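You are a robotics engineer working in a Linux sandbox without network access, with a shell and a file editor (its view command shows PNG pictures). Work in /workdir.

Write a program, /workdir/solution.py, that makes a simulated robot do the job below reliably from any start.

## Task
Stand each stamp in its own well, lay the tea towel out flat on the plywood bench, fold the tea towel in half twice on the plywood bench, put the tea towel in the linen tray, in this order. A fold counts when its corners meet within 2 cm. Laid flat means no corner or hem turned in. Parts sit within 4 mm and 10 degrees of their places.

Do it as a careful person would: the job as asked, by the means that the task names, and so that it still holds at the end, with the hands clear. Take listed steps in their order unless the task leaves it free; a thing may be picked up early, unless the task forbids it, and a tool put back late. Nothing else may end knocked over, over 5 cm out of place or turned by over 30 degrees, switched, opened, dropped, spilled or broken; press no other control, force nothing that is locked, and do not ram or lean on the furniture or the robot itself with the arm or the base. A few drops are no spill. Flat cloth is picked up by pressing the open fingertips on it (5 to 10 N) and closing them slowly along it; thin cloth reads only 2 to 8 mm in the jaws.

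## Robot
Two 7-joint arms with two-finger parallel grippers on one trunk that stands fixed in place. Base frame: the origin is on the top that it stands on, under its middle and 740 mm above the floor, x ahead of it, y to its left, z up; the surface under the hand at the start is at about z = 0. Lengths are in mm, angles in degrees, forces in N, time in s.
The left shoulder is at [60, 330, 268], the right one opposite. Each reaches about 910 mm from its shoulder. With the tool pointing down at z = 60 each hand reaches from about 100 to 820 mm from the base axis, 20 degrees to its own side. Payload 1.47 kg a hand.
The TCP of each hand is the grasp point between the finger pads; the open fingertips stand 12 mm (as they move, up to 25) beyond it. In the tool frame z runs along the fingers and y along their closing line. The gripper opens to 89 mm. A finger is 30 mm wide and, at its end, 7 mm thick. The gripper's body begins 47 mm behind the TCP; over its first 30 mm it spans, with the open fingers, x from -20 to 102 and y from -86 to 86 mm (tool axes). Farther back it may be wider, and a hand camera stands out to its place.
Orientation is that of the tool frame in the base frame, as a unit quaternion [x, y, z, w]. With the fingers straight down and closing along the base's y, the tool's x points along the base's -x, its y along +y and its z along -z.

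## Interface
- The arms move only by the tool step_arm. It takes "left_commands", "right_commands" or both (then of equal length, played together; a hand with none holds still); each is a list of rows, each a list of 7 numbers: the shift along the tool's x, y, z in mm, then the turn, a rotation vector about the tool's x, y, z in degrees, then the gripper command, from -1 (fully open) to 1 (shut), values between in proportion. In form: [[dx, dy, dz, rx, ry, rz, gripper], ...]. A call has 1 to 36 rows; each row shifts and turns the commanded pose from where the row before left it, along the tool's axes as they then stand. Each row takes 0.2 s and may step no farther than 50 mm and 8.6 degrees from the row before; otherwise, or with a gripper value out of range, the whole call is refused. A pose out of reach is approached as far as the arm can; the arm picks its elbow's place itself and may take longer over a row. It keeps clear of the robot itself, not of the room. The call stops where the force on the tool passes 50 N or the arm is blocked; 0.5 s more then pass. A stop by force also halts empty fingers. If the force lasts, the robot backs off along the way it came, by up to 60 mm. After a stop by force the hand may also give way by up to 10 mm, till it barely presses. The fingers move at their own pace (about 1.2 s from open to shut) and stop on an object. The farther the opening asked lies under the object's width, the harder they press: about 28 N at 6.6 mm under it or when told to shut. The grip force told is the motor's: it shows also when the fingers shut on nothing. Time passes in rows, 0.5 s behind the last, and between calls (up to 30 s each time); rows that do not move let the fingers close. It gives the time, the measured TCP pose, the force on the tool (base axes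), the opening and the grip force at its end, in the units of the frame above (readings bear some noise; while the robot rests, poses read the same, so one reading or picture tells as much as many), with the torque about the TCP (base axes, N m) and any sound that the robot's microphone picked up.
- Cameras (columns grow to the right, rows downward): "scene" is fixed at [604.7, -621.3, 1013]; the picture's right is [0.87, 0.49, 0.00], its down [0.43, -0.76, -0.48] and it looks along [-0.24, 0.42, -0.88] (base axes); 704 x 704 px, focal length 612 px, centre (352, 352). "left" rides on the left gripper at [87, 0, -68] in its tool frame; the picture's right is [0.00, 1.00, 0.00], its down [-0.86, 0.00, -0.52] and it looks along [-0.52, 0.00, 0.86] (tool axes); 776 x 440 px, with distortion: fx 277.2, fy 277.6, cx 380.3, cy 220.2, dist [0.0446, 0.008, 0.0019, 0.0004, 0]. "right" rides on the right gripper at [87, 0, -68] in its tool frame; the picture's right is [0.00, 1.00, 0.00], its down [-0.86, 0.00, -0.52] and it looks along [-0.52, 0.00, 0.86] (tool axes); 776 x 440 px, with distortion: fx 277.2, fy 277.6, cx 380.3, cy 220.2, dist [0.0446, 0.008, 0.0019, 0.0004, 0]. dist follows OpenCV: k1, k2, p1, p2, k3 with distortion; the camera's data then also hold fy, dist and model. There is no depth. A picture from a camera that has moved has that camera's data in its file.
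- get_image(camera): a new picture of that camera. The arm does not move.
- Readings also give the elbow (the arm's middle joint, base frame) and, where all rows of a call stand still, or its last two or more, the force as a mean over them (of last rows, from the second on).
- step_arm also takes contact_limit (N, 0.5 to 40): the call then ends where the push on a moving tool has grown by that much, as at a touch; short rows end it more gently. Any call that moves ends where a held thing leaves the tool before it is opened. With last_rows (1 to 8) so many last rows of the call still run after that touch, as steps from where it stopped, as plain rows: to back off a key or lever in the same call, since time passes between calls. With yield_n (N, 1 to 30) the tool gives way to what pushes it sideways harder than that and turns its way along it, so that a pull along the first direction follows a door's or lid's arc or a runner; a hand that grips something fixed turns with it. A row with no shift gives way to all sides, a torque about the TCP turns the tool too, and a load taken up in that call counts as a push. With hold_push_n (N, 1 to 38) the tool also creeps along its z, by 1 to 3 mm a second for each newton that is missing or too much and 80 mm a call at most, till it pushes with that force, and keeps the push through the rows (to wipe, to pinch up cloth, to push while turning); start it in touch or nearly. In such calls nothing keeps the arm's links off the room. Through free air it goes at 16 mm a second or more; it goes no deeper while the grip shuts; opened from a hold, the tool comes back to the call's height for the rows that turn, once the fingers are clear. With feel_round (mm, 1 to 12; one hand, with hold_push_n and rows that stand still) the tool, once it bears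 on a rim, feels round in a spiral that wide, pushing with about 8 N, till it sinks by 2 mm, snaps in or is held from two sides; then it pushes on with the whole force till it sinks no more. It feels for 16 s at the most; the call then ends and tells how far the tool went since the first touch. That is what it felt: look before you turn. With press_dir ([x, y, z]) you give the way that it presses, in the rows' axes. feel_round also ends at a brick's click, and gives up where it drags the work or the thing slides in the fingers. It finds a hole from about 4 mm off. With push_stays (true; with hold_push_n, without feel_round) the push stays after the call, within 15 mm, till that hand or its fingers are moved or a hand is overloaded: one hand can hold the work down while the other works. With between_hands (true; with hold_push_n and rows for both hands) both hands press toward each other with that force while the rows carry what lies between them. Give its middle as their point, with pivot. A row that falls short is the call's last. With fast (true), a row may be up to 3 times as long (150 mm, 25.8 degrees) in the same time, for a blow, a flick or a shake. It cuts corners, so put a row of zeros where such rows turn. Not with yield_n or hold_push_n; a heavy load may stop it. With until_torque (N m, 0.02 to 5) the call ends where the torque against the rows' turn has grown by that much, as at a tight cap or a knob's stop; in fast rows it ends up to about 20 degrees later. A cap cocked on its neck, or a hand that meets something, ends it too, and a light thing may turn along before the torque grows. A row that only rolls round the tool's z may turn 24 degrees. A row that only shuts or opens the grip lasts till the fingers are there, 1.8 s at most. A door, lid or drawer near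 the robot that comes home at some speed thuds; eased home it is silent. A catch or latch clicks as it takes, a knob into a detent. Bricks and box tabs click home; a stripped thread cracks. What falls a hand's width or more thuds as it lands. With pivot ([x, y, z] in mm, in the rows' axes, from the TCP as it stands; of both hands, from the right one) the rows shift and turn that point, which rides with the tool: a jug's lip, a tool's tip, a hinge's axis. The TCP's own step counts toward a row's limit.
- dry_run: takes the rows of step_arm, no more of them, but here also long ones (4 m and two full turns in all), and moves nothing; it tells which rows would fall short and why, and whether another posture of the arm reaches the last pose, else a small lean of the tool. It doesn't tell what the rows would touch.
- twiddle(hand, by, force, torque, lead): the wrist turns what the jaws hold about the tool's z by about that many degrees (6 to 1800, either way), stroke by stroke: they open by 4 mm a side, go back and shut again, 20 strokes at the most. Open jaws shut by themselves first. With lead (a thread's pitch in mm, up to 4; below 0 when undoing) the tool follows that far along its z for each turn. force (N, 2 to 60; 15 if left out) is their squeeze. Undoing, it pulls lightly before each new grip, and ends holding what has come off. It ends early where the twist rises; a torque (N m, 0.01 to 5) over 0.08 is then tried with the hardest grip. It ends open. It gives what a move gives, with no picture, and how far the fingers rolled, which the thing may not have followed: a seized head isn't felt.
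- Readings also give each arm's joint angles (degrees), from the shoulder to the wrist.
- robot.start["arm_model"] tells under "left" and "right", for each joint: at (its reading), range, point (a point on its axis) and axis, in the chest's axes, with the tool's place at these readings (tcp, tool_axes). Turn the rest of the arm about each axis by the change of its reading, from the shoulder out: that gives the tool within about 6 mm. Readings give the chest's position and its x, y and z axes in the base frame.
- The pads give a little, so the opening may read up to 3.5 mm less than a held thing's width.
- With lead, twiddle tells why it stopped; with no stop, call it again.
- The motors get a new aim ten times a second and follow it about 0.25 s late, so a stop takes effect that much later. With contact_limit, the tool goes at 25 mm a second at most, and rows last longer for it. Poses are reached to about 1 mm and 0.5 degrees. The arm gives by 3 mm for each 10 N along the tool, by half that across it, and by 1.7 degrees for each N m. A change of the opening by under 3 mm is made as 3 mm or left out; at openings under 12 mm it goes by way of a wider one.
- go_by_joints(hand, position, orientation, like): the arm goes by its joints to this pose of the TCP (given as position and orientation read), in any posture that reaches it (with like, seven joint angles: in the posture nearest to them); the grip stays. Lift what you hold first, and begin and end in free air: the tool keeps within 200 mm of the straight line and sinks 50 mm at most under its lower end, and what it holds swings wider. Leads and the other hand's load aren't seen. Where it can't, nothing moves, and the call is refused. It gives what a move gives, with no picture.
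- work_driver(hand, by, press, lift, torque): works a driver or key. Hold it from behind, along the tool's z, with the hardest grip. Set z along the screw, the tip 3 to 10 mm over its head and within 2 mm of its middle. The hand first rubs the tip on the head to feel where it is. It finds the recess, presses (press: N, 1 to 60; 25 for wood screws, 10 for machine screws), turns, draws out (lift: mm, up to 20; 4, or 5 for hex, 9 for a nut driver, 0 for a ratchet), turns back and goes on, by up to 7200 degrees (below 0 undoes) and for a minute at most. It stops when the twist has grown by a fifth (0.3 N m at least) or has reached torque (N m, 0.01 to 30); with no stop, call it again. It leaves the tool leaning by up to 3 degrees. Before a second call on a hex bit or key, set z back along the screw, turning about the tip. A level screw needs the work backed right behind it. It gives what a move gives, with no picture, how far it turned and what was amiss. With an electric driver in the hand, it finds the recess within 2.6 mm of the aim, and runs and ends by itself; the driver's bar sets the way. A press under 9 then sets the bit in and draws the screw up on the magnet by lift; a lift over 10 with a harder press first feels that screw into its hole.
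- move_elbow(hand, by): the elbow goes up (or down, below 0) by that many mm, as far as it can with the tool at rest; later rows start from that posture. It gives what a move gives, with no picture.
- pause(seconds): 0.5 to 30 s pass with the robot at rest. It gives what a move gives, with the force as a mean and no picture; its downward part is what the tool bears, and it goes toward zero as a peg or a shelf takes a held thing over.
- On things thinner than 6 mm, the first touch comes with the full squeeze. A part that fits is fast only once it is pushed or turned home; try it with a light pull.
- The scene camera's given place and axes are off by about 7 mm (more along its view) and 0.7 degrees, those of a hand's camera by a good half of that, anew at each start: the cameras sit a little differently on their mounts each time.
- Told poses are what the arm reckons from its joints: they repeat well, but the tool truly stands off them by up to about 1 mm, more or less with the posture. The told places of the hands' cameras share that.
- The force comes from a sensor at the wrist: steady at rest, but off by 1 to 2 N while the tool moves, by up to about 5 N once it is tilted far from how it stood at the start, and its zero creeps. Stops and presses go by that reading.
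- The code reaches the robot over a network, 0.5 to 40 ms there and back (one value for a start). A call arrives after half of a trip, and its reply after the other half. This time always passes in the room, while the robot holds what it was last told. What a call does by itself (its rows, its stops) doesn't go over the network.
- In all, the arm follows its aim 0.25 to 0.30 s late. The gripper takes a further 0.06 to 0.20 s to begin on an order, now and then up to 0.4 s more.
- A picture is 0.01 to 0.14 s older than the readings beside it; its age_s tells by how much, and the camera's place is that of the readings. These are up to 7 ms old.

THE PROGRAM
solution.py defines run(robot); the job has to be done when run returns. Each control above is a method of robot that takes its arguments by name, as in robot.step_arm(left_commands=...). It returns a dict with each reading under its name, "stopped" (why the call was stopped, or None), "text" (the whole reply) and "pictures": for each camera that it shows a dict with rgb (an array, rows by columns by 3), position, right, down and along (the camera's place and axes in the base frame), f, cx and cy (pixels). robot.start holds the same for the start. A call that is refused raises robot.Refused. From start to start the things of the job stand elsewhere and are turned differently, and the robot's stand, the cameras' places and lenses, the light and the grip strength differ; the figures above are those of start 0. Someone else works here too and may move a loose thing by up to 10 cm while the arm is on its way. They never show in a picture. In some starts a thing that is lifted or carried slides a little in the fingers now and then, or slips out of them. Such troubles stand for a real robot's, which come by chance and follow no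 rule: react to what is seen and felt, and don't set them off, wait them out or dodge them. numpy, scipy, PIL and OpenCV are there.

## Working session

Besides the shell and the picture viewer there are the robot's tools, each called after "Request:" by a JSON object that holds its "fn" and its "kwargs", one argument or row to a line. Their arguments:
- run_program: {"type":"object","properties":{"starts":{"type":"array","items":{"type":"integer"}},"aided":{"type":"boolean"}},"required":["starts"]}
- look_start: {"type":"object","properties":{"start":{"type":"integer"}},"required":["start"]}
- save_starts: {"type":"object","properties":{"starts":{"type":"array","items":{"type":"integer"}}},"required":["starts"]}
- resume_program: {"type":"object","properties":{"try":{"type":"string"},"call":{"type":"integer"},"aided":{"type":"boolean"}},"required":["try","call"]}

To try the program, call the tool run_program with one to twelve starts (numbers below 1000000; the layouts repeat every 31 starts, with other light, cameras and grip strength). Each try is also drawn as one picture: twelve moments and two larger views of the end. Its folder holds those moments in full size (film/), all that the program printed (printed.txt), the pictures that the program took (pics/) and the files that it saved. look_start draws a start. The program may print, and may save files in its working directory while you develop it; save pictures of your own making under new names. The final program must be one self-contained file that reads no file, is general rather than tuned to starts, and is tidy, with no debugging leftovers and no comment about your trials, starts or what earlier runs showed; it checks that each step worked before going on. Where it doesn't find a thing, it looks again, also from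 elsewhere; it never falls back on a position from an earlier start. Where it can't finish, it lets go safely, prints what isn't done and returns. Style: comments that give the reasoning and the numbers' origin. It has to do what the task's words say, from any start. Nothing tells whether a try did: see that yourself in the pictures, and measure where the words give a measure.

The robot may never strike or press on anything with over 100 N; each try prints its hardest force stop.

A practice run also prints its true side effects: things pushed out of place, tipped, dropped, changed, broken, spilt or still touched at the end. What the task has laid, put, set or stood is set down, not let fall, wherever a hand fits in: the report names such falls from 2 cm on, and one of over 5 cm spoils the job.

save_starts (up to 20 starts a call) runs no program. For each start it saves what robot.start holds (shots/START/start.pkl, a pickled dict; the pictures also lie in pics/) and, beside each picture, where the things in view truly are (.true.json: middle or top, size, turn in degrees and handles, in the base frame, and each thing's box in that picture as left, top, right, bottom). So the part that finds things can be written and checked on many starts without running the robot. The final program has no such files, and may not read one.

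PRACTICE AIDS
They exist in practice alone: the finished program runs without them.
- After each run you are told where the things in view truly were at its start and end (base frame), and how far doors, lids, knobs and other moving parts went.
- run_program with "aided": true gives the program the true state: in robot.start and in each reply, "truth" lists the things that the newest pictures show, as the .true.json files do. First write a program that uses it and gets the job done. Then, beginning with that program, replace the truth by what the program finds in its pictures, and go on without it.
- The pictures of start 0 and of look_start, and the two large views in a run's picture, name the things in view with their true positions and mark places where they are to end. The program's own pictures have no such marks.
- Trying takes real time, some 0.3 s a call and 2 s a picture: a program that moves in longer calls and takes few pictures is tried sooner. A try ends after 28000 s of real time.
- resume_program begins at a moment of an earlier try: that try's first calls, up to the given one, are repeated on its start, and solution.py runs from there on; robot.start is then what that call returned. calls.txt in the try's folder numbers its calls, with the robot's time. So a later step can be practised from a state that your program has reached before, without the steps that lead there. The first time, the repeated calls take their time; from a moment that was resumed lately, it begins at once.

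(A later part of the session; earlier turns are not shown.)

```bash
cd /workdir && cat src/80_fold.py src/90_main.py
```

```text
# ---------------------------------------------------------------- handling the towel

SIDE = {LEFT: 1, RIGHT: -1}
PARKED = {LEFT: pose([400, 220, 300], -240, WIDE), RIGHT: pose([380, -430, 380], -200, WIDE)}
LAYER = 1.8          # thickness of the cloth
HEM_GAP = 7.0        # air between the outer finger and a hem, for errors of measuring
CORNER_INSET = 17.0  # half a finger's width, and a little more


class Cloth:
    """The hands on cloth: taking it up, leading it and letting it go."""

    def __init__(self, arms):
        self.arms, self.yaws, self.bar = arms, {}, 0.0

    @staticmethod
    def way_up(hand, start):
        """Poses that lead off the cloth, then up and away from the robot, where the elbows have room."""
        x, y, z = changed(start, back=-TIP)[:3]
        return [changed(start, up=30 * (z < 30))] + [
            tip_pose(hand, np.array([max(x, ahead), y, max(z, height)]), start[3], start[6])
            for ahead, height in ((200, 90), (360, 190))]

    def park(self, hands):
        """Out of the way; one after the other where one stands ahead of the other."""
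        ways = {hand: self.way_up(hand, self.arms.pose(hand)) + [PARKED[hand]] for hand in hands
                if np.abs(self.arms.pose(hand) - PARKED[hand]).max() > 10}
        if len(ways) > 1 and self.tips()[0, 1] - self.tips()[1, 1] > 180:
            return self.arms.go(ways)
        for hand in sorted(ways, key=lambda one: -ways[one][0][0]):
            self.arms.go({hand: ways[hand]})

    def press(self, grips):
        """Set the open fingertips on the cloth, and press with 7 N."""
        self.park([hand for hand in SHOULDER if hand not in grips or len(grips) > 1])
        for hand in sorted(grips, key=lambda one: grips[one][0]):
            self.arms.go({hand: self.way_up(hand, grips[hand])[::-1]})
        self.arms.move({hand: [changed(grip, up=2)] for hand, grip in grips.items()}, 6.0, contact_limit=5)
        self.arms.step({hand: [self.arms.pose(hand)] * 3 for hand in grips}, hold_push_n=7)
        self.yaws = {hand: grip[3] for hand, grip in grips.items()}
        self.bar = bearing(grips[LEFT] - grips[RIGHT]) if len(grips) > 1 else 0.0

    def check_hold(self, least):
        snap(self.arms, "pinched", list(self.yaws)[0])  #DBG
        say("w", *[self.arms.width(hand) for hand in self.yaws])  #DBG
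        if min(self.arms.width(hand) for hand in self.yaws) < least:
            raise Trouble("the fingers didn't get hold of the tea towel")

    def take_ridges(self, points, yaws):
        """Gather 45 mm of cloth into a ridge; that works anywhere on the towel."""
        self.press({hand: tip_pose(hand, at_height(points[hand], 0.0), yaws[hand], 45, level=True) for hand in points})
        self.arms.grip({hand: 0.0 for hand in points}, hold_push_n=7)
        self.check_hold(1.0)

    def take_edges(self, points, outward, yaws, layers):
        """Take the cloth by its very edge at these points, so that no flap is left to turn in. The inner
        finger stays where it pins the cloth, and the outer one, leaning down to the bench, sweeps the
        edge up against it."""
        bite, scoop = X["bite"][layers], X["scoop"][layers]
        opening = bite + HEM_GAP
        self.press({hand: tip_pose(hand, at_height(points[hand] + outward * (HEM_GAP - opening / 2), 0.0),
                                   yaws[hand], opening, scoop * outward, level=True) for hand in points})
        openings = [*np.linspace(opening, 0, int(opening / 4) + 1)[1:], 0, 0]
        self.arms.step({hand: [changed(self.arms.pose(hand), opening=left) - [*outward * (opening - left) / 2, 0, 0, 0, 0, 0]
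                               for left in openings] for hand in points}, hold_push_n=7)
        self.check_hold(1.0)
        return bite

    def tips(self):
        return np.array([self.arms.tip(hand)[:2] for hand in (LEFT, RIGHT)])

    def lead(self, stations, step=20.0, **options):
        """Lead two held points through stations: both places, their height and, if wanted, the hands' leans.
        The hands turn with the line between them. If one loses its hold, the other still lays its part down."""
        paths = {LEFT: [], RIGHT: []}
        for places, z, *leans in stations:
            turn = nearest(bearing(places[0] - places[1]) - self.bar, 0)
            self.bar += turn
            for i, hand in enumerate(paths):
                self.yaws[hand] += turn
                paths[hand].append(tip_pose(hand, at_height(places[i], z), self.yaws[hand], 0.0,
                                            leans[0][i] if leans else np.zeros(2)))
        if not options:
            for hand in paths:
                self.arms.raise_elbow(hand)
        ended = self.arms.move(paths, step, **options)
        if ended and not options:
            raise Trouble(ended)

    def let_go(self, outward):
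        """Open a little, brush the edge that was held outward, and draw the fingers off."""
        hands = list(self.yaws)
        snap(self.arms, "laid", hands[0])  #DBG
        self.arms.grip({hand: 26.0 for hand in hands})
        paths = {}
        for hand in hands:
            aside = self.arms.pose(hand) + [*X["sweep"] * outward, 0, 0, 0, 0, 0]
            paths[hand] = [aside, changed(aside, back=40)]
        self.arms.move(paths, 10.0)
        snap(self.arms, "open", hands[0])  #DBG
        self.yaws = {}

    def give_up_hold(self, place):
        """After a mishap: draw what is still held down onto the bench at a place, open, and rise."""
        hands = list(self.yaws)
        tips = np.array([self.arms.tip(hand) for hand in hands])
        if any(self.arms.width(hand) > 1 for hand in hands) and tips[:, 2].max() > 55:
            ends = at_height(tips[:, :2] - tips[:, :2].mean(0) + place, 25.0)
            self.arms.move({hand: [tip_pose(hand, tip + (end - tip) * share + [0, 0, up], self.arms.pose(hand)[3], 0.0)
                                   for share, up in ((0.5, 40), (1, 0))] for hand, tip, end in zip(hands, tips, ends)}, 20.0)
        if hands:
            self.arms.grip({hand: 40.0 for hand in hands})
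            self.arms.move({hand: [changed(self.arms.pose(hand), back=40)] for hand in hands}, 15.0)
        self.yaws = {}


def share_out(pair, end):
    """Which hand takes which of two points, with which yaw, so that they can go on to lie side by side
    round `end`. The cameras face away from each other, unless there is room for one between the hands."""
    span, options = np.linalg.norm(pair[0] - pair[1]), []
    for left, right in (pair, pair[::-1]):
        points, bar = {LEFT: left, RIGHT: right}, bearing(left - right)
        turn = nearest(90 - bar, 0)
        for inward in (None, LEFT, RIGHT) if span > 215 else (None,):
            cost, yaws = abs(turn) / 60 + max(abs(turn) - 125, 0) + 0.2 * bool(inward), {}
            for hand, point in points.items():
                first, last = easy_yaw(hand, point), easy_yaw(hand, end + [0, SIDE[hand] * span / 2])
                yaws[hand] = nearest(bar + 180 * ((hand == LEFT) != (hand == inward)), (first + last - turn) / 2)
                wrist = max(abs(yaws[hand] - first), abs(yaws[hand] + turn - last))
                lean = tip_pose(hand, at_height(point, 0.0), yaws[hand], 0, level=True)[4]
                cost += max(wrist - 155, 0) + wrist / 200 + abs(lean) / 8
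            options.append((cost, points, yaws))
    return min(options, key=lambda option: option[0])[1:]


def pair_at(middle, deg, span):
    return middle + np.outer([0.5, -0.5], span * heading(deg))


class TowelJob:
    """Both hands spread the towel and fold it twice, and the right one puts it in the tray."""

    def __init__(self, arms, boxes):
        self.arms, self.cloth, self.boxes = arms, Cloth(arms), boxes
        self.tray, self.front, self.tugs = None, None, 0
        self.board_side = min((middle + turned(rectangle(*size), yaw))[:, 1].min() for middle, yaw, size in boxes)

    # ---- looking

    def look_down(self, hand, point, yaw, height=480.0):
        """A picture from above a point; at 480 mm it takes in the whole towel."""
        aim = pose([0, 0, height - 90], yaw, WIDE, 16)
        aim[:2] = point - 20 * heading(yaw) - (tool_axes(aim) @ CAMERA)[:2]
        self.arms.go({hand: [aim]})
        return self.arms.look(hand)

    def look(self, point, tag, ahead=390.0, height=480.0):
        """The towel, sought round a point and then to either side of it."""
        self.cloth.park([LEFT, RIGHT])
        seen, y = None, point[1]
        for step in (-150, 300, -150, 0):
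            view = self.look_down(LEFT, np.array([ahead, np.clip(y, -230, 130)]), -270, height)
            tw(tag, mount=self.arms.mount[LEFT], top=point)  #DBG
            try:
                seen = Sighting(view, self.boxes)
            except Trouble:
                y += step
                continue
            self.front = self.front or seen.front_edge(self.boxes[0][0][0] + BOARD_SIZE[0] / 2 + 10)
            if seen.trace(self.front, self.boxes + [self.tray]).whole or abs(seen.box[0][1] - y) < 15:
                break
            y = seen.box[0][1]
        if seen is None:
            raise Trouble("the tea towel wasn't found")
        return seen

    def find_tray(self):
        self.cloth.park([LEFT, RIGHT])
        place = np.array([400.0, -400.0]) if self.tray is None else self.tray[0]
        for shift in ([0, 0], [0, -120], [60, 100]):
            box, score = spot_tray(self.look_down(RIGHT, place + shift, -90), place + shift, 160)
            t = TRUTH.get("linen tray"); note("tray", box, score, t and box[0] - (t.get("top") or t["centre"])[:2]); remember(tag="tray")  #DBG
            if score > 0.6:
                self.tray = box
                return
        raise Trouble("the linen tray wasn't found")

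    def lane(self):
        """The middle of the place for the flat towel: between board and tray, and as far ahead as the
        bench and the arms allow. The hands need room at its right hem."""
        tray_side = (self.tray[0] + turned(rectangle(*TRAY_SIZE), self.tray[1]))[:, 1].max()
        y = min(max(-40, tray_side + TOWEL[1] / 2 + 40), self.board_side - TOWEL[1] / 2 - 10)
        return np.array([min(self.front - 26, 575) - TOWEL[0] / 2, y])

    # ---- spreading

    def turn_over(self, length, span=None):
        """Lift the held end till the towel hangs free, and draw it back onto the bench over the front
        edge. A hem that would curl under catches on that edge and is stripped out flat."""
        lane, tips = self.lane(), self.cloth.tips()
        start, bar, held = tips.mean(0), self.cloth.bar, np.linalg.norm(tips[0] - tips[1])
        edge, turn, top = np.array([self.front, lane[1]]), nearest(90 - bar, 0), length + 10
        self.cloth.lead([(pair_at(start + (edge - [40, 0] - start) * way, bar + turn * turning, held), z) for way, turning, z in
                         ((0, 0, 40), (0.1, 0.3, top * 0.35), (0.3, 0.65, top * 0.7), (0.6, 0.9, top * 0.92), (1, 1, top))], 30.0)
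        if span:  # pleats between the hands are drawn out till the hem is taut
            self.cloth.lead([(pair_at(edge - [40, 0], 90, span), top)], 5.0, contact_limit=3)
            held = np.linalg.norm(np.subtract(*self.cloth.tips())) - 6
        way = length + self.front - lane[0] - TOWEL[0] / 2
        self.cloth.lead([(pair_at(edge - [back, 0], 90, held), z) for back, z in
                         ((-30, top), (-30, top - 5), (-30, top - 75), (80, top - 130), (way - 130, 70), (way - 40, 16), (way, 6))])
        self.cloth.let_go(heading(180))

    def clean_end(self, seen):
        """The two corners of the far end, and the way outward, if both lie flat; else None."""
        column = max((0, 6), key=lambda c: np.mean([*seen.places[seen.known & (abs(CELLS[:, 0] - c) < 2), 0], 0]))
        if max(seen.lack(column, row) for row in (0, 4)) > 12:
            return None
        points, ways = [], []
        for row in (0, 4):
            sheet, signs = seen.patch(column, row), np.sign(SPOTS[5 * column + row])
            u, v = (sheet.point(signs * axis) - sheet.middle for axis in np.eye(2))
            points.append(seen.corner(sheet.point(signs * TOWEL / 2), u, v) - CORNER_INSET * v)
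            ways.append(u)
        outward = turned(unit(points[0] - points[1]), 90)
        outward *= np.sign(outward @ ways[0])
        on_bench = max(point[0] for point in points) < self.front - 8
        taut = np.linalg.norm(points[0] - points[1]) > TOWEL[1] - 2 * CORNER_INSET - 25
        return (points, outward) if on_bench and taut and outward[0] > 0.5 else None

    def open_column(self, seen):
        """The two ends of a column near a short hem that lies open to view; or None."""
        shown, options = seen.shares.reshape(7, 5) > 0.5, []
        for column, inner in ((0, 1), (6, 5), (1, 2), (5, 4)):
            ends = seen.places[[5 * column, 5 * column + 4]]
            if (shown[[column, inner]][:, [0, 4]].all() and np.linalg.norm(ends[0] - ends[1]) > 175
                    and ends[:, 1].max() < self.board_side - 15):
                outward = unit(ends[0] - ends[1])
                options.append((shown[[column, inner]].sum() + ends[:, 0].mean() / 100,
                                [ends[0] + 15 * outward, ends[1] - 15 * outward], 5 * column))
        return max(options, key=lambda option: option[0], default=[None] * 3)[1:]

    def tug(self, seen):
        """Draw a corner toward where it belongs, seen from the smoothest part; that opens the pleats."""
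        sheet = find_sheet(seen.shapes, np.ones(len(CELLS), bool))
        middle, options = seen.places[seen.known].mean(0), []
        for corner in rectangle(*TOWEL):
            cell = np.where(seen.shares > 0.4, np.linalg.norm(SPOTS - corner, axis=1), np.inf).argmin()
            place = seen.places[cell]
            pull = sheet.point(SPOTS[cell]) - place if sheet else 120 * unit(place - middle)
            hidden = (seen.shares[CELLS[:, 1] == CELLS[cell, 1]] < 0.5).sum()
            options.append((min(np.linalg.norm(pull), 140) + 20 * hidden - np.linalg.norm(SPOTS[cell] - corner), place, pull))
        _, place, pull = sorted(options, key=lambda option: -option[0])[self.tugs // 2 % 4]
        self.tugs += 1
        way = unit(pull)
        end = np.clip(place + way * np.clip(np.linalg.norm(pull), 70, 140), [150, -300], [self.front - 40, self.board_side - 25])
        hand = LEFT if place[1] > -200 else RIGHT
        yaw = nearest(bearing(way) + 90, easy_yaw(hand, place), 180)
        self.cloth.take_ridges({hand: place}, {hand: yaw})
        self.arms.go({hand: [tip_pose(hand, at_height(place + (end - place) * share, z), yaw, 0)
                             for share, z in ((0, 30), (0.3, 80), (0.8, 70), (1, 14))]}, 20.0)
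        self.cloth.let_go(np.zeros(2))

    def spread(self):
        """Work on the towel till it lies flat. Returns the sighting that shows it so."""
        point = np.array([400.0, -80.0])
        for _ in range(9):
            seen = self.look(point, "S")
            lane, t = self.lane(), TRUTH.get("tea towel")
            say("flat?", round(seen.flatness(), 1), t and t["lies_open"])  #DBG
            if seen.flatness() < 12 and np.linalg.norm(seen.box[0] - lane) < 40:
                X["flips"] -= 1  #DBG
                if X["flips"] < 0:  #DBG
                    return seen
            end, (pair, cell) = self.clean_end(seen), self.open_column(seen)
            if end:
                points, yaws = share_out(end[0], lane - [TOWEL[0] / 2, 0])
                self.turn_over(TOWEL[0] - self.cloth.take_edges(points, end[1], yaws, 1))
            elif pair:
                self.cloth.take_ridges(*share_out(pair, lane - [150, 0]))
                self.turn_over(TOWEL[0] / 2 + abs(SPOTS[cell, 0]) - 15, 280)
            else:
                self.tug(seen)
                point = seen.box[0]
                continue
            point = lane
        raise Trouble("the tea towel couldn't be laid flat")

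    # ---- folding

    def fold_over(self, targets, layers, leans=np.zeros((2, 2)), aim_anew=None):
        """Carry the held edge over to two places. On a path like a roof, the part in the air hangs
        straight down, and so nothing pulls at the part that lies."""
        starts = self.cloth.tips()
        top = np.linalg.norm(targets - starts, axis=1).mean() / 2
        self.cloth.lead([(starts + (targets - starts) * share, 6 + top * z, leans * share)
                         for share, z in ((0.02, 0.1), (0.2, 0.45), (0.4, 0.85), (0.5, 0.92))], 15.0)
        targets = aim_anew(targets) if aim_anew else targets
        low = 2 * layers * LAYER + 3
        self.cloth.lead([(starts + (targets - starts) * share, low + top * z, leans * min(1, share + 0.2))
                         for share, z in ((0.6, 0.85), (0.8, 0.45), (0.96, 0.1), (1, 0))], 15.0)
        self.cloth.let_go(unit((targets - starts).mean(0)))

    def fold_once(self, seen):
        """The far hem goes onto the near one. Before that it is drawn ahead till the near hem is 265 mm
        from the robot, which gives the hands room for the second fold."""
        far, near = (np.array([seen.box_corner(ahead, left) for left in (1, -1)]) for ahead in (1, -1))
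        inward = np.outer([-1, 1], unit(far[0] - far[1])) * CORNER_INSET
        outward = turned(unit(far[0] - far[1]), -90)
        bar = bearing(far[0] - far[1])
        bite = self.cloth.take_edges(dict(zip(SIDE, far + inward)), outward,
                                     {LEFT: nearest(bar + 180, -90), RIGHT: nearest(bar, -270)}, 1)
        along = unit((far - near).mean(0))
        drag = along * max(265 - near[:, 0].mean(), 0)
        self.cloth.lead([(self.cloth.tips() + drag * share, 8) for share in (0, 1)], 12.0)

        def held_places(corners):
            return pair_at(corners.mean(0) + along * bite, bearing(corners[0] - corners[1]),
                           np.linalg.norm(np.subtract(*self.cloth.tips())))

        def aim_anew(targets):
            view = self.arms.look(LEFT)
            tw("apex", mount=self.arms.mount[LEFT], top=near.mean(0) + drag)  #DBG
            half = Sighting(view, self.boxes).trace(targets[:, 0].mean() + 130, self.boxes + [self.tray])
            corners = np.array([half.corner(corner, -along, side * turned(along, 90))
                                for corner, side in zip(near + drag, (1, -1))])
            note("apex", corners, corners - near - drag)  #DBG
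            return held_places(corners) if np.abs(corners - near - drag).max() < 25 else targets

        self.fold_over(held_places(near + drag), 1, aim_anew=aim_anew)

    def fold_again(self, seen):
        """The right side goes onto the left one. The right hand is the nearer; as it comes under the
        left forearm, it leans out of its way."""
        right, left = (np.array([seen.box_corner(ahead, side) for ahead in (1, -1)]) for side in (-1, 1))
        bar = bearing(right[0] - right[1])
        inward = np.outer([-1, 1], heading(bar)) * CORNER_INSET
        bite = self.cloth.take_edges(dict(zip(SIDE, right + inward)), heading(bar - 90),
                                     {LEFT: nearest(bar + 180, -180), RIGHT: nearest(bar, 0)}, 2)
        across = unit((left - right).mean(0))
        targets = pair_at(left.mean(0) - across * bite, bearing(left[0] - left[1]),
                          np.linalg.norm(np.subtract(*self.cloth.tips())))
        self.fold_over(targets, 2, np.array([[8.0, 0.0], [-6.0, -18.0]]))

    def put_in_tray(self, seen):
        """Take the packet by the middle of a folded edge, and lay it into the tray."""
        middle, yaw, size = seen.box
        way = -90 if X["carry"] == "spine" else 0
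        outward, depth = heading(yaw + way), size[1 if way else 0]
        edge = middle + outward * (seen.reach(middle + outward * (depth / 2 - 20), outward, 20) + depth / 2 - 20)
        hold = nearest(yaw + way - 90, -150)
        bite = self.cloth.take_edges({RIGHT: edge}, outward, {RIGHT: hold}, 4)
        start, ahead, top = self.arms.tip(RIGHT)[:2], heading(self.tray[1] + way), depth - bite + TRAY_RIM + 20
        end, turn = self.tray[0] + ahead * (depth / 2 - bite), self.tray[1] - yaw
        hang = end - ahead * (depth - bite + 35)

        def lead(stations):
            self.arms.go({RIGHT: [tip_pose(RIGHT, at_height(place, z), hold + turn * share, 0) for place, z, share in stations]}, 15.0)

        lead([(start, 30, 0), (start - outward * depth * 0.3, top * 0.6, 0), (start - outward * depth * 0.5, top, 0), (hang, top, 1)])
        snap(self.arms, "hang", "scene")  #DBG
        lead([(hang, top - 25, 1), (hang + ahead * 30, top - 45, 1), (end - ahead * 12, 30, 1), (end, TRAY_FLOOR + 4 * LAYER + 4, 1)])
        self.cloth.let_go(np.zeros(2))

    def run(self):
        self.find_tray()
        stage = 0
        for _ in range(6):
            try:
                if stage == 0:
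                    seen = self.spread()
                    self.fold_once(seen)
                    stage = 1
                if stage == 1:
                    seen = self.look(self.lane(), "F1")
                    say("F1", np.int32(seen.box[2]), gaps())  #DBG
                    self.fold_again(seen)
                    stage = 2
                seen = self.look(self.lane(), "F2")
                say("F2", np.int32(seen.box[2]), gaps())  #DBG
                self.put_in_tray(seen)
                self.cloth.park([LEFT, RIGHT])  #DBG
                self.look_down(RIGHT, self.tray[0], -90); tw("T", top=self.tray[0]); say("T", gaps())  #DBG
                return
            except Trouble as trouble:
                say("TROUBLE", str(trouble)[:90]); snap(self.arms, "trouble", "scene")  #DBG
                self.cloth.give_up_hold(self.lane() - [120, 0])


def job(robot):
    arms = Arms(robot)
    arms.go({hand: [PARKED[hand]] for hand in PARKED})
    stamps = StampJob(arms)
    X.update(VAR.get(ident(robot), {}))
    if X.get("stamps"):
        stamps.run()
    else:
        stamps.find_holder()
    towel = TowelJob(arms, [stamps.board, stamps.holder.box])
    if not X.get("stamps"): towel.board_side = min(towel.board_side, min((t.get('centre') or t['top'])[1] for n, t in TRUTH.items() if n.endswith(' stamp')) - 45)
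    towel.run()


def run(robot):
    robot = Spy(robot)  #DBG
    try: return job(robot)  #DBG
    finally: robot.save()  #DBG
    job(robot)
```

```bash
cd /workdir && cat x2/base.py x2/e13.py
```

```text
def e_take(self,points,outward,yaws,w,thick,tail=-4):
    self.press({h:tip_pose(h,at_height(points[h]-outward*(tail+w/2),0.0),yaws[h],w,np.degrees(thick/w)*outward,level=True) for h in points})
    self.arms.grip({hand:0.0 for hand in points},hold_push_n=7)
    note("EXP grip",X['name'],[self.arms.width(h) for h in points])
    self.check_hold(1.0)
def e_ridges(self,points,yaws,w=45,f=7):
    self.press({h:tip_pose(h,at_height(points[h],0.0),yaws[h],w,level=True) for h in points})
    self.arms.grip({hand:0.0 for hand in points},hold_push_n=f)
    note("EXP grip",X['name'],[self.arms.width(h) for h in points])
    self.check_hold(1.0)
def both(A,tag,hands):
    for h in hands: picture(A,h);tw(tag,mount=A.mount[h])
def e_let_go(self,outward):
    w,sweep,z=X['rel'];hands=list(self.yaws)
    note("EXP laid",[self.arms.width(h) for h in hands],[np.int32(self.arms.tip(h)).tolist() for h in hands])
    both(self.arms,"laid",hands[:X.get('pics',1)])
    self.arms.step({h:[changed(self.arms.pose(h),opening=w*k/3) for k in (1,2,3,3,3)] for h in hands});paths={}
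    for hand in hands:
        p=self.arms.pose(hand);aside=p+[*sweep*outward,z,0,0,0,0]
        paths[hand]=[p+[*sweep*outward*.2,z,0,0,0,0],aside,changed(aside,up=30)]
    self.arms.move(paths,10.0);both(self.arms,"open",hands[:X.get('pics',1)]);self.yaws={}
def check_hold(self,least):
    snap(self.arms,"pinched",list(self.yaws)[-1])
    if min(self.arms.width(h) for h in self.yaws)<least: raise Trouble("no hold")
def setup(name,**k):
    global CORNER_INSET
    X.update(dict(rel=(26,22,0),pics=1),name=name);X.update(k);CORNER_INSET=X.get('inset',17)
def corners4(seen): return (np.array([seen.box_corner(a,l) for l in (1,-1)]) for a in (1,-1))
def own(): return np.array(TRUTH['tea towel']['own_corners'])
def ext(w): return 12+(TIP-11.5)*np.sqrt(max(1-(w/WIDE)**2,0))
def lever(A,h,o):
    F=A.force(h);M=np.array(A.now[h+'_torque'])*1000;tip=tool_axes(A.pose(h))[:,2]*ext(A.width(h))
    M=M-np.cross(tip,F);return round(float(-M@np.cross([0,0,1],[*o,0])/F[2]),1),round(F[2],1),round(float(F[:2]@o),1)
def rolled(p0,o,w,turn,up):
    axes=tool_axes(p0);side=-np.sign(axes[:2,1]@o);anchor=p0[:3]+axes@[0,side*p0[6]/2,ext(p0[6])]+[0,0,up]
    axes=spin(np.cross([0,0,1],[*o,0])*turn)@axes
    return pose_of(anchor-axes@[0,side*w/2,ext(w)],axes,p0[3],w)
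def push(self,edges,o,yaws,w,over,tilt,again=False,rock=False,f=7,h=3.3):
    C,A=self.cloth,self.arms;H=list(edges)
    hh=h;lift=lambda v:over*ramp(w-v,6,20)
    phi=lambda v:np.degrees(np.arcsin((hh+lift(v))/(max(v,9)+7)))
    grips={h:tip_pose(h,at_height(edges[h]-o*(w/2-5),2.0),yaws[h],w,tilt[i]+phi(w)*o,level=True) for i,h in enumerate(H)}
    if again:
        A.go({h:[changed(g,up=30)] for h,g in grips.items()});A.move({h:[changed(g,up=0)] for h,g in grips.items()},6.0,contact_limit=5);C.yaws=dict(yaws)
    else: C.press(grips)
    A.step({h:[A.pose(h)]*4 for h in H},hold_push_n=f)
    note("EXP level",[lever(A,h,o) for h in H],[A.pose(h)[3:6]-grips[h][3:6] for h in H])
    if rock:
        for t in (-1,.5,1,.5,-1):
            A.step({h:[rolled(A.pose(h),o,w,t,0)]*4 for h in H},hold_push_n=f);note("EXP rock",t,[lever(A,h,o) for h in H],A.pose(H[0])[2:6])
    ws=np.linspace(w,12,int((w-12)/3.2)+1);n=(len(ws)+1)//3
    for part in (ws[:n+1],ws[n:2*n+1],[*ws[2*n:],8.0]):
        v0=part[0];paths={h:[changed(rolled(changed(A.pose(h),opening=v0),o,v,phi(v)-phi(v0),lift(v)-lift(v0)),opening=v*(v>10)) for v in part[1:] for _ in (0,1)] for h in H}
        e=A.step({h:p+p[-1:] for h,p in paths.items()},hold_push_n=f);note("EXP shut",[A.width(h) for h in H],[lever(A,h,o) for h in H],e or '')
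    A.grip({h:0.0 for h in H});note("EXP grip",X['name'],[A.width(h) for h in H],(w,over));both(A,"pinched",[LEFT])
def corner_pair(side):
    c=own();i=np.argsort(-side*c[:,1])[:2];return i,c[i]
def lower_finger(anchor,o,lean,w,yaw):
    axes=spin(np.cross([0,0,1],[*o,0])*lean)@tool_axes(pose([0,0,0],yaw,0));side=np.sign(axes[:2,1]@o)
    return pose_of(anchor-axes@[0,side*w/2,ext(w)],axes,yaw,w)
Cloth.take_ridges=e_ridges;Cloth.let_go=e_let_go;Cloth.check_hold=check_hold
def e_lane(self):
    tray_side=(self.tray[0]+turned(rectangle(*TRAY_SIZE),self.tray[1]))[:,1].max()
    return np.array([min(self.front-20,635)-213,min(max(-50,tray_side+TOWEL[1]/2+55),self.board_side-TOWEL[1]/2-20)])
TowelJob.lane=e_lane
def e_column(self,seen):
    shown,options=seen.shares.reshape(7,5)>0.5,[]
    for column,inner in ((0,1),(6,5),(1,2),(5,4)):
        ends=seen.places[[5*column,5*column+4]]
        if shown[[column,inner]][:,[0,4]].all() and np.linalg.norm(ends[0]-ends[1])>175 and ends[:,1].max()<self.board_side-15:
            o=unit(ends[0]-ends[1]);options.append((shown[[column,inner]].sum()+ends[:,0].mean()/100+X['col1']*(column in (1,5)),[ends[0]+8*o,ends[1]-8*o],5*column))
    return max(options,key=lambda option:option[0],default=[None]*3)[1:]
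TowelJob.open_column=e_column
def arcs(self,c=None):
    c=(own() if c is None else c).astype(float);d=c[:,0]-self.front
    c[:,0]=np.where((d>-3)&(c[:,2]<0),np.hypot(d,c[:,2]-1),d);return c
def I(a): return str(np.int32(np.round(a)).tolist()).replace(' ','')
def state(self,tag):
    c=arcs(self)
    if 'order' in X: c=c[X['order']];(say if tag not in('held','apex') else note)("EXP",tag,I(c[0]),I(c[1]-c[0]),I(c[2]-c[3]),I(c[3]-c[0]),max(gaps()) if max(gaps())<150 else '')
    else: say("EXP",tag,I(c[np.lexsort((-c[:,1],c[:,0]<-150))]),TRUTH['tea towel']['lies_open'])
def peek(self,tag):
    picture(self.arms,"scene");tw(tag);state(self,tag)
def slide(self,points,by,w=50,f=4,turn=0,yaws=None):
    C,A=self.cloth,self.arms;grips={h:tip_pose(h,at_height(p,4.0),yaws[h] if yaws else -180,w,level=True) for h,p in points.items()}
    if all(np.abs(A.pose(h)-g)[:6].max()<130 for h,g in grips.items()) and len(grips)>1: A.go({h:[changed(g,up=60),changed(g,up=25)] for h,g in grips.items()})
    else:
        C.park([h for h in SIDE if h not in grips or len(grips)>1]);A.go({h:C.way_up(h,g)[::-1] for h,g in grips.items()})
    A.move({h:[changed(g,up=2)] for h,g in grips.items()},6.0,contact_limit=f);A.step({h:[A.pose(h)]*4 for h in grips},hold_push_n=f)
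    n=min(33,int(max(np.linalg.norm(b) for b in by.values())/6)+1);paths={}
    for h,g in grips.items():
        d=tip_pose(h,at_height(points[h]+by[h],4.0),g[3]+turn,w,level=True)-g;paths[h]=[A.pose(h)+d*k for k in [*np.linspace(0,1,n+1)[1:],1,1]]
    A.step(paths,hold_push_n=f);A.move({h:[changed(A.pose(h),up=30)] for h in grips},10.0)
def side(h): return np.array([0.,SIDE[h]])
def under(h,x,y,z,w,lean=55): return lower_finger(np.array([x,y,z]),side(h),lean,w,-180)
def held(h,p,z,lean=55,roll=0,fwd=0,turn=0):
    axes=spin([0,0,turn])@spin([0,fwd,0])@spin(np.cross([0,0,1],[*side(h),0])*lean)@tool_axes(pose([0,0,0],-180-SIDE[h]*roll,0))
    return pose_of(at_height(p,z)-TIP*axes[:,2],axes,-180-SIDE[h]*roll+turn,0)
def take_corners(self,ys,bite=20,deep=-42):
    C,A=self.cloth,self.arms;x=self.front+24;P=lambda d,z,w:{h:under(h,x,y+SIDE[h]*d,z,w) for h,y in ys.items()}
    way=lambda *st:{h:[p[h] for p in st] for h in ys}
    up={h:changed(A.pose(h),z=max(A.pose(h)[2],130)) for h in ys}
    A.go(way(up,{h:tip_pose(h,np.array([x-50,y+SIDE[h]*70,130]),-180,75,25*side(h)) for h,y in ys.items()},P(20,45,75)),30.0)
    e=A.move(way(P(20,deep,75)),12.0,contact_limit=6)
    if e: say("EXP down",e[:40],[A.tip(h) for h in ys])
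    both(A,"beside",list(ys)[:1]);A.go(way(P(-bite,deep,75)),8.0)
    A.move(way(P(-bite,-12,45),P(-bite,-2,22),P(-bite,0,12),{h:changed(p,opening=0) for h,p in P(-bite,0,4).items()}),4.0);A.grip({h:0.0 for h in ys});both(A,"held",list(ys)[-1:])
    for h in ys:
        C.yaws[h]=-180;j=(own()-A.tip(h))@tool_axes(A.pose(h));note("EXP face",h[0],A.width(h),I(j[np.linalg.norm(j,axis=1)<70]))
    if min(A.width(h) for h in ys)<1: raise Trouble("corner not held")
def carry(self,stations,step):
    rows=np.array([[*np.ravel(s[0]),*s[1:],0,0,0][:9] for s in stations],float)
    rows=np.vstack([rows[:1]]+[a+(b-a)*np.linspace(0,1,int(np.abs(b-a)[5:].sum()/20)+2)[1:,None] for a,b in zip(rows,rows[1:])])
    self.arms.go({h:[held(h,r[2*i:2*i+2],*r[4:]) for r in rows] for i,h in enumerate(SIDE)},step)
def drop_corners(self,w=16,turn=0,rise=0,fwd=0):
    A=self.arms;both(A,"laid",SIDE);o={h:turned(side(h),turn) for h in SIDE}
    A.step({h:[rolled(changed(A.pose(h),opening=3),-o[h],k,0,0) for k in (w,)*4] for h in SIDE})
    A.move({h:[changed(A.pose(h),back=40)+[*o[h]*X['slant'],0,0,0,0,0]] for h in SIDE},6.0)
    A.move({h:[changed(A.pose(h),up=70)] for h in SIDE},20.0);self.cloth.yaws={}
def slide_out(self,c,over=28):
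    o=turned(unit(c[0]-c[1]),-90);v=turned(o,90);T=pair_at([self.front+over,self.lane()[1]],90,np.linalg.norm(c[0]-c[1]));turn=-bearing(o)
    pts={h:c[i]-50*o-SIDE[h]*45*v for i,h in enumerate(SIDE)}
    slide(self,pts,{h:T[i]-[50,SIDE[h]*45]-pts[h] for i,h in enumerate(SIDE)},turn=turn,yaws={h:-180-turn for h in SIDE})
    picture(self.arms,"scene");tw("out");a=arcs(self);a=a[np.argsort(-a[:,0])[:2]];a=a[np.argsort(-a[:,1])];note("EXP out",I(a-at_height(T-[self.front,0],0.)))
    return dict(zip(SIDE,T[:,1]))
def hang(self,roll=80):
    C,A=self.cloth,self.arms;F=self.front;S=C.tips();span=S[0,1]-S[1,1]-4;m=S[:,1].mean();at=lambda b:pair_at([F-b,m],90,span);L=430
    carry(self,[(S,20,55,0,0),(at(0),90,55,roll*.5,-5),(at(30),220,60,roll,-10),(at(20),340,60,roll,-20),(at(0),L+14,60,roll,-30),(at(-28),L+14,60,roll,-35)],30.0)
    both(A,"hang",["left"]);return at,[(at(-28),L+14,60,roll,-35),(at(-28),L-75,60,roll,-30),(at(70),L-110,60,roll,-10),(at(180),255,55,roll,5)]
def face_over(self,z,roll,over):
    A=self.arms;at,st=hang(self);b=422-.5*z-over
    carry(self,st+[(at(b-48),170,50,100,25),(at(b),z,48,roll,32)],20.0);both(A,"low",[LEFT])
    A.step({h:[changed(A.pose(h),opening=30)]*4 for h in SIDE})
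    A.go({h:[changed(A.pose(h),back=35),changed(A.pose(h),back=35,up=70)+[60,0,0,0,0,0,0],held(h,at(200)[i]+side(h)*30,200,30,40,0)+[0,0,0,0,0,0,50]] for i,h in enumerate(SIDE)},20.0);self.cloth.yaws={}
    peek(self,"over");c=arcs(self);n=c[np.argsort(c[:,0])[:2]];n=n[np.argsort(-n[:,1])];f=c[np.argsort(-c[:,0])[:2]];f=f[np.argsort(-f[:,1])]
    if f[:,0].max()>-10: slide(self,{h:np.array([self.front+n[i,0]+90,n[i,1]-SIDE[h]*45]) for i,h in enumerate(SIDE)},{h:np.array([-18-f[:,0].max(),0]) for h in SIDE})
def f1(self,c0,kappa,lean,low,w,more):
    C,A=self.cloth,self.arms;F=self.front;c=own().astype(float);far=np.argsort(-c[:,0])[:2];far=far[np.argsort(-c[far,1])];near=np.argsort(c[:,0])[:2];near=near[np.argsort(-c[near,1])]
    d=(c[far[0]]+c[near[0]]-c[far[1]]-c[near[1]])[:2]/2@unit((c[far]-c[near]).mean(0)[:2])
    take_corners(self,slide_out(self,c[far,:2]));a=arcs(self)[far,0]-24;at,st=hang(self);span=np.linalg.norm(np.subtract(*at(0)));b=300
    carry(self,st+[(at(b),170,50,80,25)],20.0);both(A,"back",SIDE);X['order']=[near[0],far[0],far[1],near[1]]
    n=arcs(self)[near];note("EXP back",I(n));b+=n[:,0].mean()+6
    if b>303: carry(self,[(at(b),170,50,80,25)],10.0);both(A,"back2",[LEFT])
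    fold=214-arcs(self)[near,0].mean();carry(self,[(at(fold+40),196,55,80,8),(at(fold),204,55,80,0)],15.0);both(A,"apex",SIDE)
    n=arcs(self)[near];k=np.array([-1,1])*d/2*kappa;T=np.array([[F+n[i,0]-a[i]+more+k[i]*.5,n[:,1].mean()+SIDE[h]*(span+3)/2] for i,h in enumerate(SIDE)])
    S=C.tips();D=(T-S)[:,0].mean();kk=np.outer(k*.5,[1,0])
    carry(self,[(S+(T-S)*(1-r/D)+(T-S)*[0,.5]*r/D*(r<160)+kk*(r>10),z,l,ro) for r,z,l,ro in ((150,150+c0,55,80),(100,100+c0,52,65),(45,45+c0,lean,30),(12,12+c0*.7,lean,8),(0,low,lean,0))],14.0)
    drop_corners(self,w);picture(A,"scene");tw("F1");say("EXP d",I(d),"a",I(a),"low",I(n),"moved",I((arcs(self)[near]-n)[:,:2]));state(self,"F1")
def shift(self,p,way,w=80,f=4):
    C,A=self.cloth,self.arms;h=LEFT;turn=way[-1][1];y0=nearest(-180,easy_yaw(h,p)-turn/2,90);P=lambda q,t:tip_pose(h,at_height(q,X['layers']*1.9+ext(w)-TIP),y0+t,w,level=True);g=P(p,0)
    C.park([RIGHT]);A.go({h:C.way_up(h,g)[::-1][(np.abs(A.pose(h)-g)[:2].max()<200)*1:]})
    A.move({h:[changed(g,up=0)]},6.0,contact_limit=f);A.step({h:[A.pose(h)]*4},hold_push_n=f);note("EXP press",A.pose(h)[2]-g[2],A.force(h));last=g
    for q,t in way:
        e=P(p+q,t);d=e-last;last=e;n=min(33,int(max(np.linalg.norm(d[:2])/6,abs(d[3])/X['rate']))+1)
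        A.step({h:[A.pose(h)+d*k for k in [*np.linspace(0,1,n+1)[1:],1]]},hold_push_n=f)
    A.move({h:[changed(A.pose(h),up=35)]},10.0)
def turn_packet(self,p,turn,back):
    d=np.array([self.front-back,self.lane()[1]])-p;shift(self,p,[(d,0),(d,turn)],X['w'],X['f']);return p+d
def out_packet(self,seen,over):
    far,near=corners4(seen);mid=(far.mean(0)+near.mean(0))/2;turn=90-bearing(far[0]-far[1]);p=mid+(far.mean(0)-mid)*.35
    q=p+turned(far-p,turn);d=np.array([self.front+over,self.lane()[1]])-q.mean(0);c=arcs(self)+[self.front,0,0];shift(self,p,[(d,turn)],X['w'],X['f'])
    picture(self.arms,"scene");tw("out");note("EXP outerr",I((arcs(self)[:,:2]+[self.front,0])-(p+turned(c[:,:2]-p,turn)+d)));return q+d,p+turned(near-p,turn)+d
def f2(self,c0,lean,low,w,more,roll):
    C,A=self.cloth,self.arms;F=self.front;O=X['order'];X['layers']=2;c=own()[O,:2]*1.;v=unit(c[0]+c[1]-c[2]-c[3]);turn=X['turn']
    p=turn_packet(self,c.mean(0)-107*turned(v,-90),turn+90-bearing(v),205);seen=self.look(p,"F1",p[0],440);state(self,"F1b")
    far,near=out_packet(self,seen,29);c=arcs(self);hi=np.argsort(-c[:,0])[:2];lowi=np.argsort(c[:,0])[:2];k=int(turn<0);ys=far[:,1].copy();ys[k]=c[hi,1].mean()
    C.park(list(SIDE));take_corners(self,dict(zip(SIDE,ys)));state(self,"held");S=C.tips();a=c[hi,0].mean()-24;span=S[0,1]-S[1,1]-3;m=S[:,1].mean();at=lambda b:pair_at([F-b,m],90,span)
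    carry(self,[(S,20,55,0,0),(at(-10),60,55,30),(at(15),105,55,65),(at(40),140,55,90)],15.0);both(A,"apex",SIDE);state(self,"apex")
    n=own()[lowi,:2].mean(0);bar=bearing(near[0]-near[1]);v=heading(bar)*(1-2*k);u=turned(heading(bar),-90);t=n+u*(a-more)-v*(abs(ys[k]-S[k,1])-1.5);T=np.array([t,t-v*(span+3)])[::1-2*k]
    S=C.tips();D=(S-T)[:,0].mean();note("EXP aim",I(T),I(D),bar)
    carry(self,[(S+(T-S)*(1-r/D)+(T-S)*[0,.5]*r/D,z,l,ro) for r,z,l,ro in ((105,105+c0,52,100),(45,45+c0,lean,roll-25),(12,12+c0*.7,lean,roll-5),(0,low,lean,roll))],14.0)
    drop_corners(self,w);peek(self,"F2");return T.mean(0)+u*72
def t7(self,p,bite,roll,lean):
    C,A=self.cloth,self.arms;F=self.front;O=X['order'];X['layers']=4;p=turn_packet(self,p,-X['turn'],150)
    seen=self.look(p,"F2",p[0],380);state(self,"F2b");far,near=out_packet(self,seen,33);c=arcs(self)
    if max(gaps())>60: raise Trouble("bad fold")
    C.park(list(SIDE));take_corners(self,dict(zip(SIDE,far[:,1])),bite+2,-42);S=C.tips();span=S[0,1]-S[1,1]-2;L=210;top=L+TRAY_RIM+18
    carry(self,[(S,20,55,0),(S-[25,0],70,55,roll*.4),(S-[85,0],150,55,roll*.8),(S-[130,0],top,55,roll)],20.0)
    mid,yaw,_=self.tray;u=heading(yaw);mid=mid+turned([0,8],yaw);at=lambda s:pair_at(mid+u*s,yaw+90,span);end=L-115;far=ramp(np.linalg.norm(at(end)[0]-SHOULDER[LEFT]),780,900)
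    fw=lambda s:25*ramp(mid[0]+s,330,200);s0=-118
    carry(self,[(at(s0),top,50,roll,fw(s0),yaw)],25.0)
    carry(self,[(at(s0+6),L+12,50,roll,fw(s0),yaw),(at(-85),L-12,50,roll,fw(-85),yaw),(at(end-130),L*.66,50,roll,fw(end-130),yaw),(at(end-60),70,45,roll*.5,-15*far,yaw),(at(end-12),32,lean,0,-22*far,yaw)],14.0)
    e=A.move({h:[held(h,at(end)[i],15,lean,0,-22*far,yaw)] for i,h in enumerate(SIDE)},5.0,contact_limit=4)
    drop_corners(self,12,yaw,1/np.tan(np.radians(lean)))
def e_run(self):
    self.find_tray();point=np.array([400.0,-80.0]);k=0
    for n in range(7):
        try:
            seen=self.look(point,"S");lane,t=self.lane(),TRUTH.get("tea towel")
            note("EXP seen",round(seen.flatness(),1),t and (t["lies_open"],gaps()),lane,self.front)
            if seen.flatness()<14 or t['lies_open']>.985: break
            kind,*par=X['over'];setup('clean',inset=par[0] if kind=='take' else 0);end,(pair,cell)=self.clean_end(seen),self.open_column(seen)
            if end and kind=='take':
                points,yaws=share_out(end[0],lane-[TOWEL[0]/2,0]);k+=1;e_take(self.cloth,points,end[1],yaws,38,1.8);self.turn_over(TOWEL[0]-20)
            elif end:
                k+=1;take_corners(self,slide_out(self,np.array(sorted(end[0],key=lambda p:-p[1]))));face_over(self,*par)
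            elif pair:
                say("EXP dirty",cell//5);setup('dirty',rel=(30,0,0))
                self.cloth.take_ridges(*share_out(pair,lane-[150,0]))
                self.turn_over(TOWEL[0]/2+abs(SPOTS[cell,0])+12,268)
            else:
                say("EXP tug");setup('tug',rel=(30,0,0));self.tug(seen);point=seen.box[0];continue
            point=lane
        except Trouble as trouble:
            say("EXP trouble",str(trouble)[:80]);snap(self.arms,"trouble","scene");self.cloth.give_up_hold(self.lane()-[120,0])
    if TRUTH['tea towel']['lies_open']<.97: return
    try:
        state(self,"flat %s %d"%(X['over'],k))
        setup('F1');f1(self,*X['f1'])
        setup('F2');p=f2(self,*X['f2'])
        setup('T');t7(self,p,*X['t'])
        self.cloth.park([LEFT,RIGHT]);self.look_down(RIGHT,self.tray[0],-90);tw("T",top=self.tray[0]);state(self,"T")
    except Trouble as trouble:
        say("EXP trouble",X['name'],str(trouble)[:80]);snap(self.arms,"trouble","scene");self.cloth.give_up_hold(self.lane())
TowelJob.run=e_run
```

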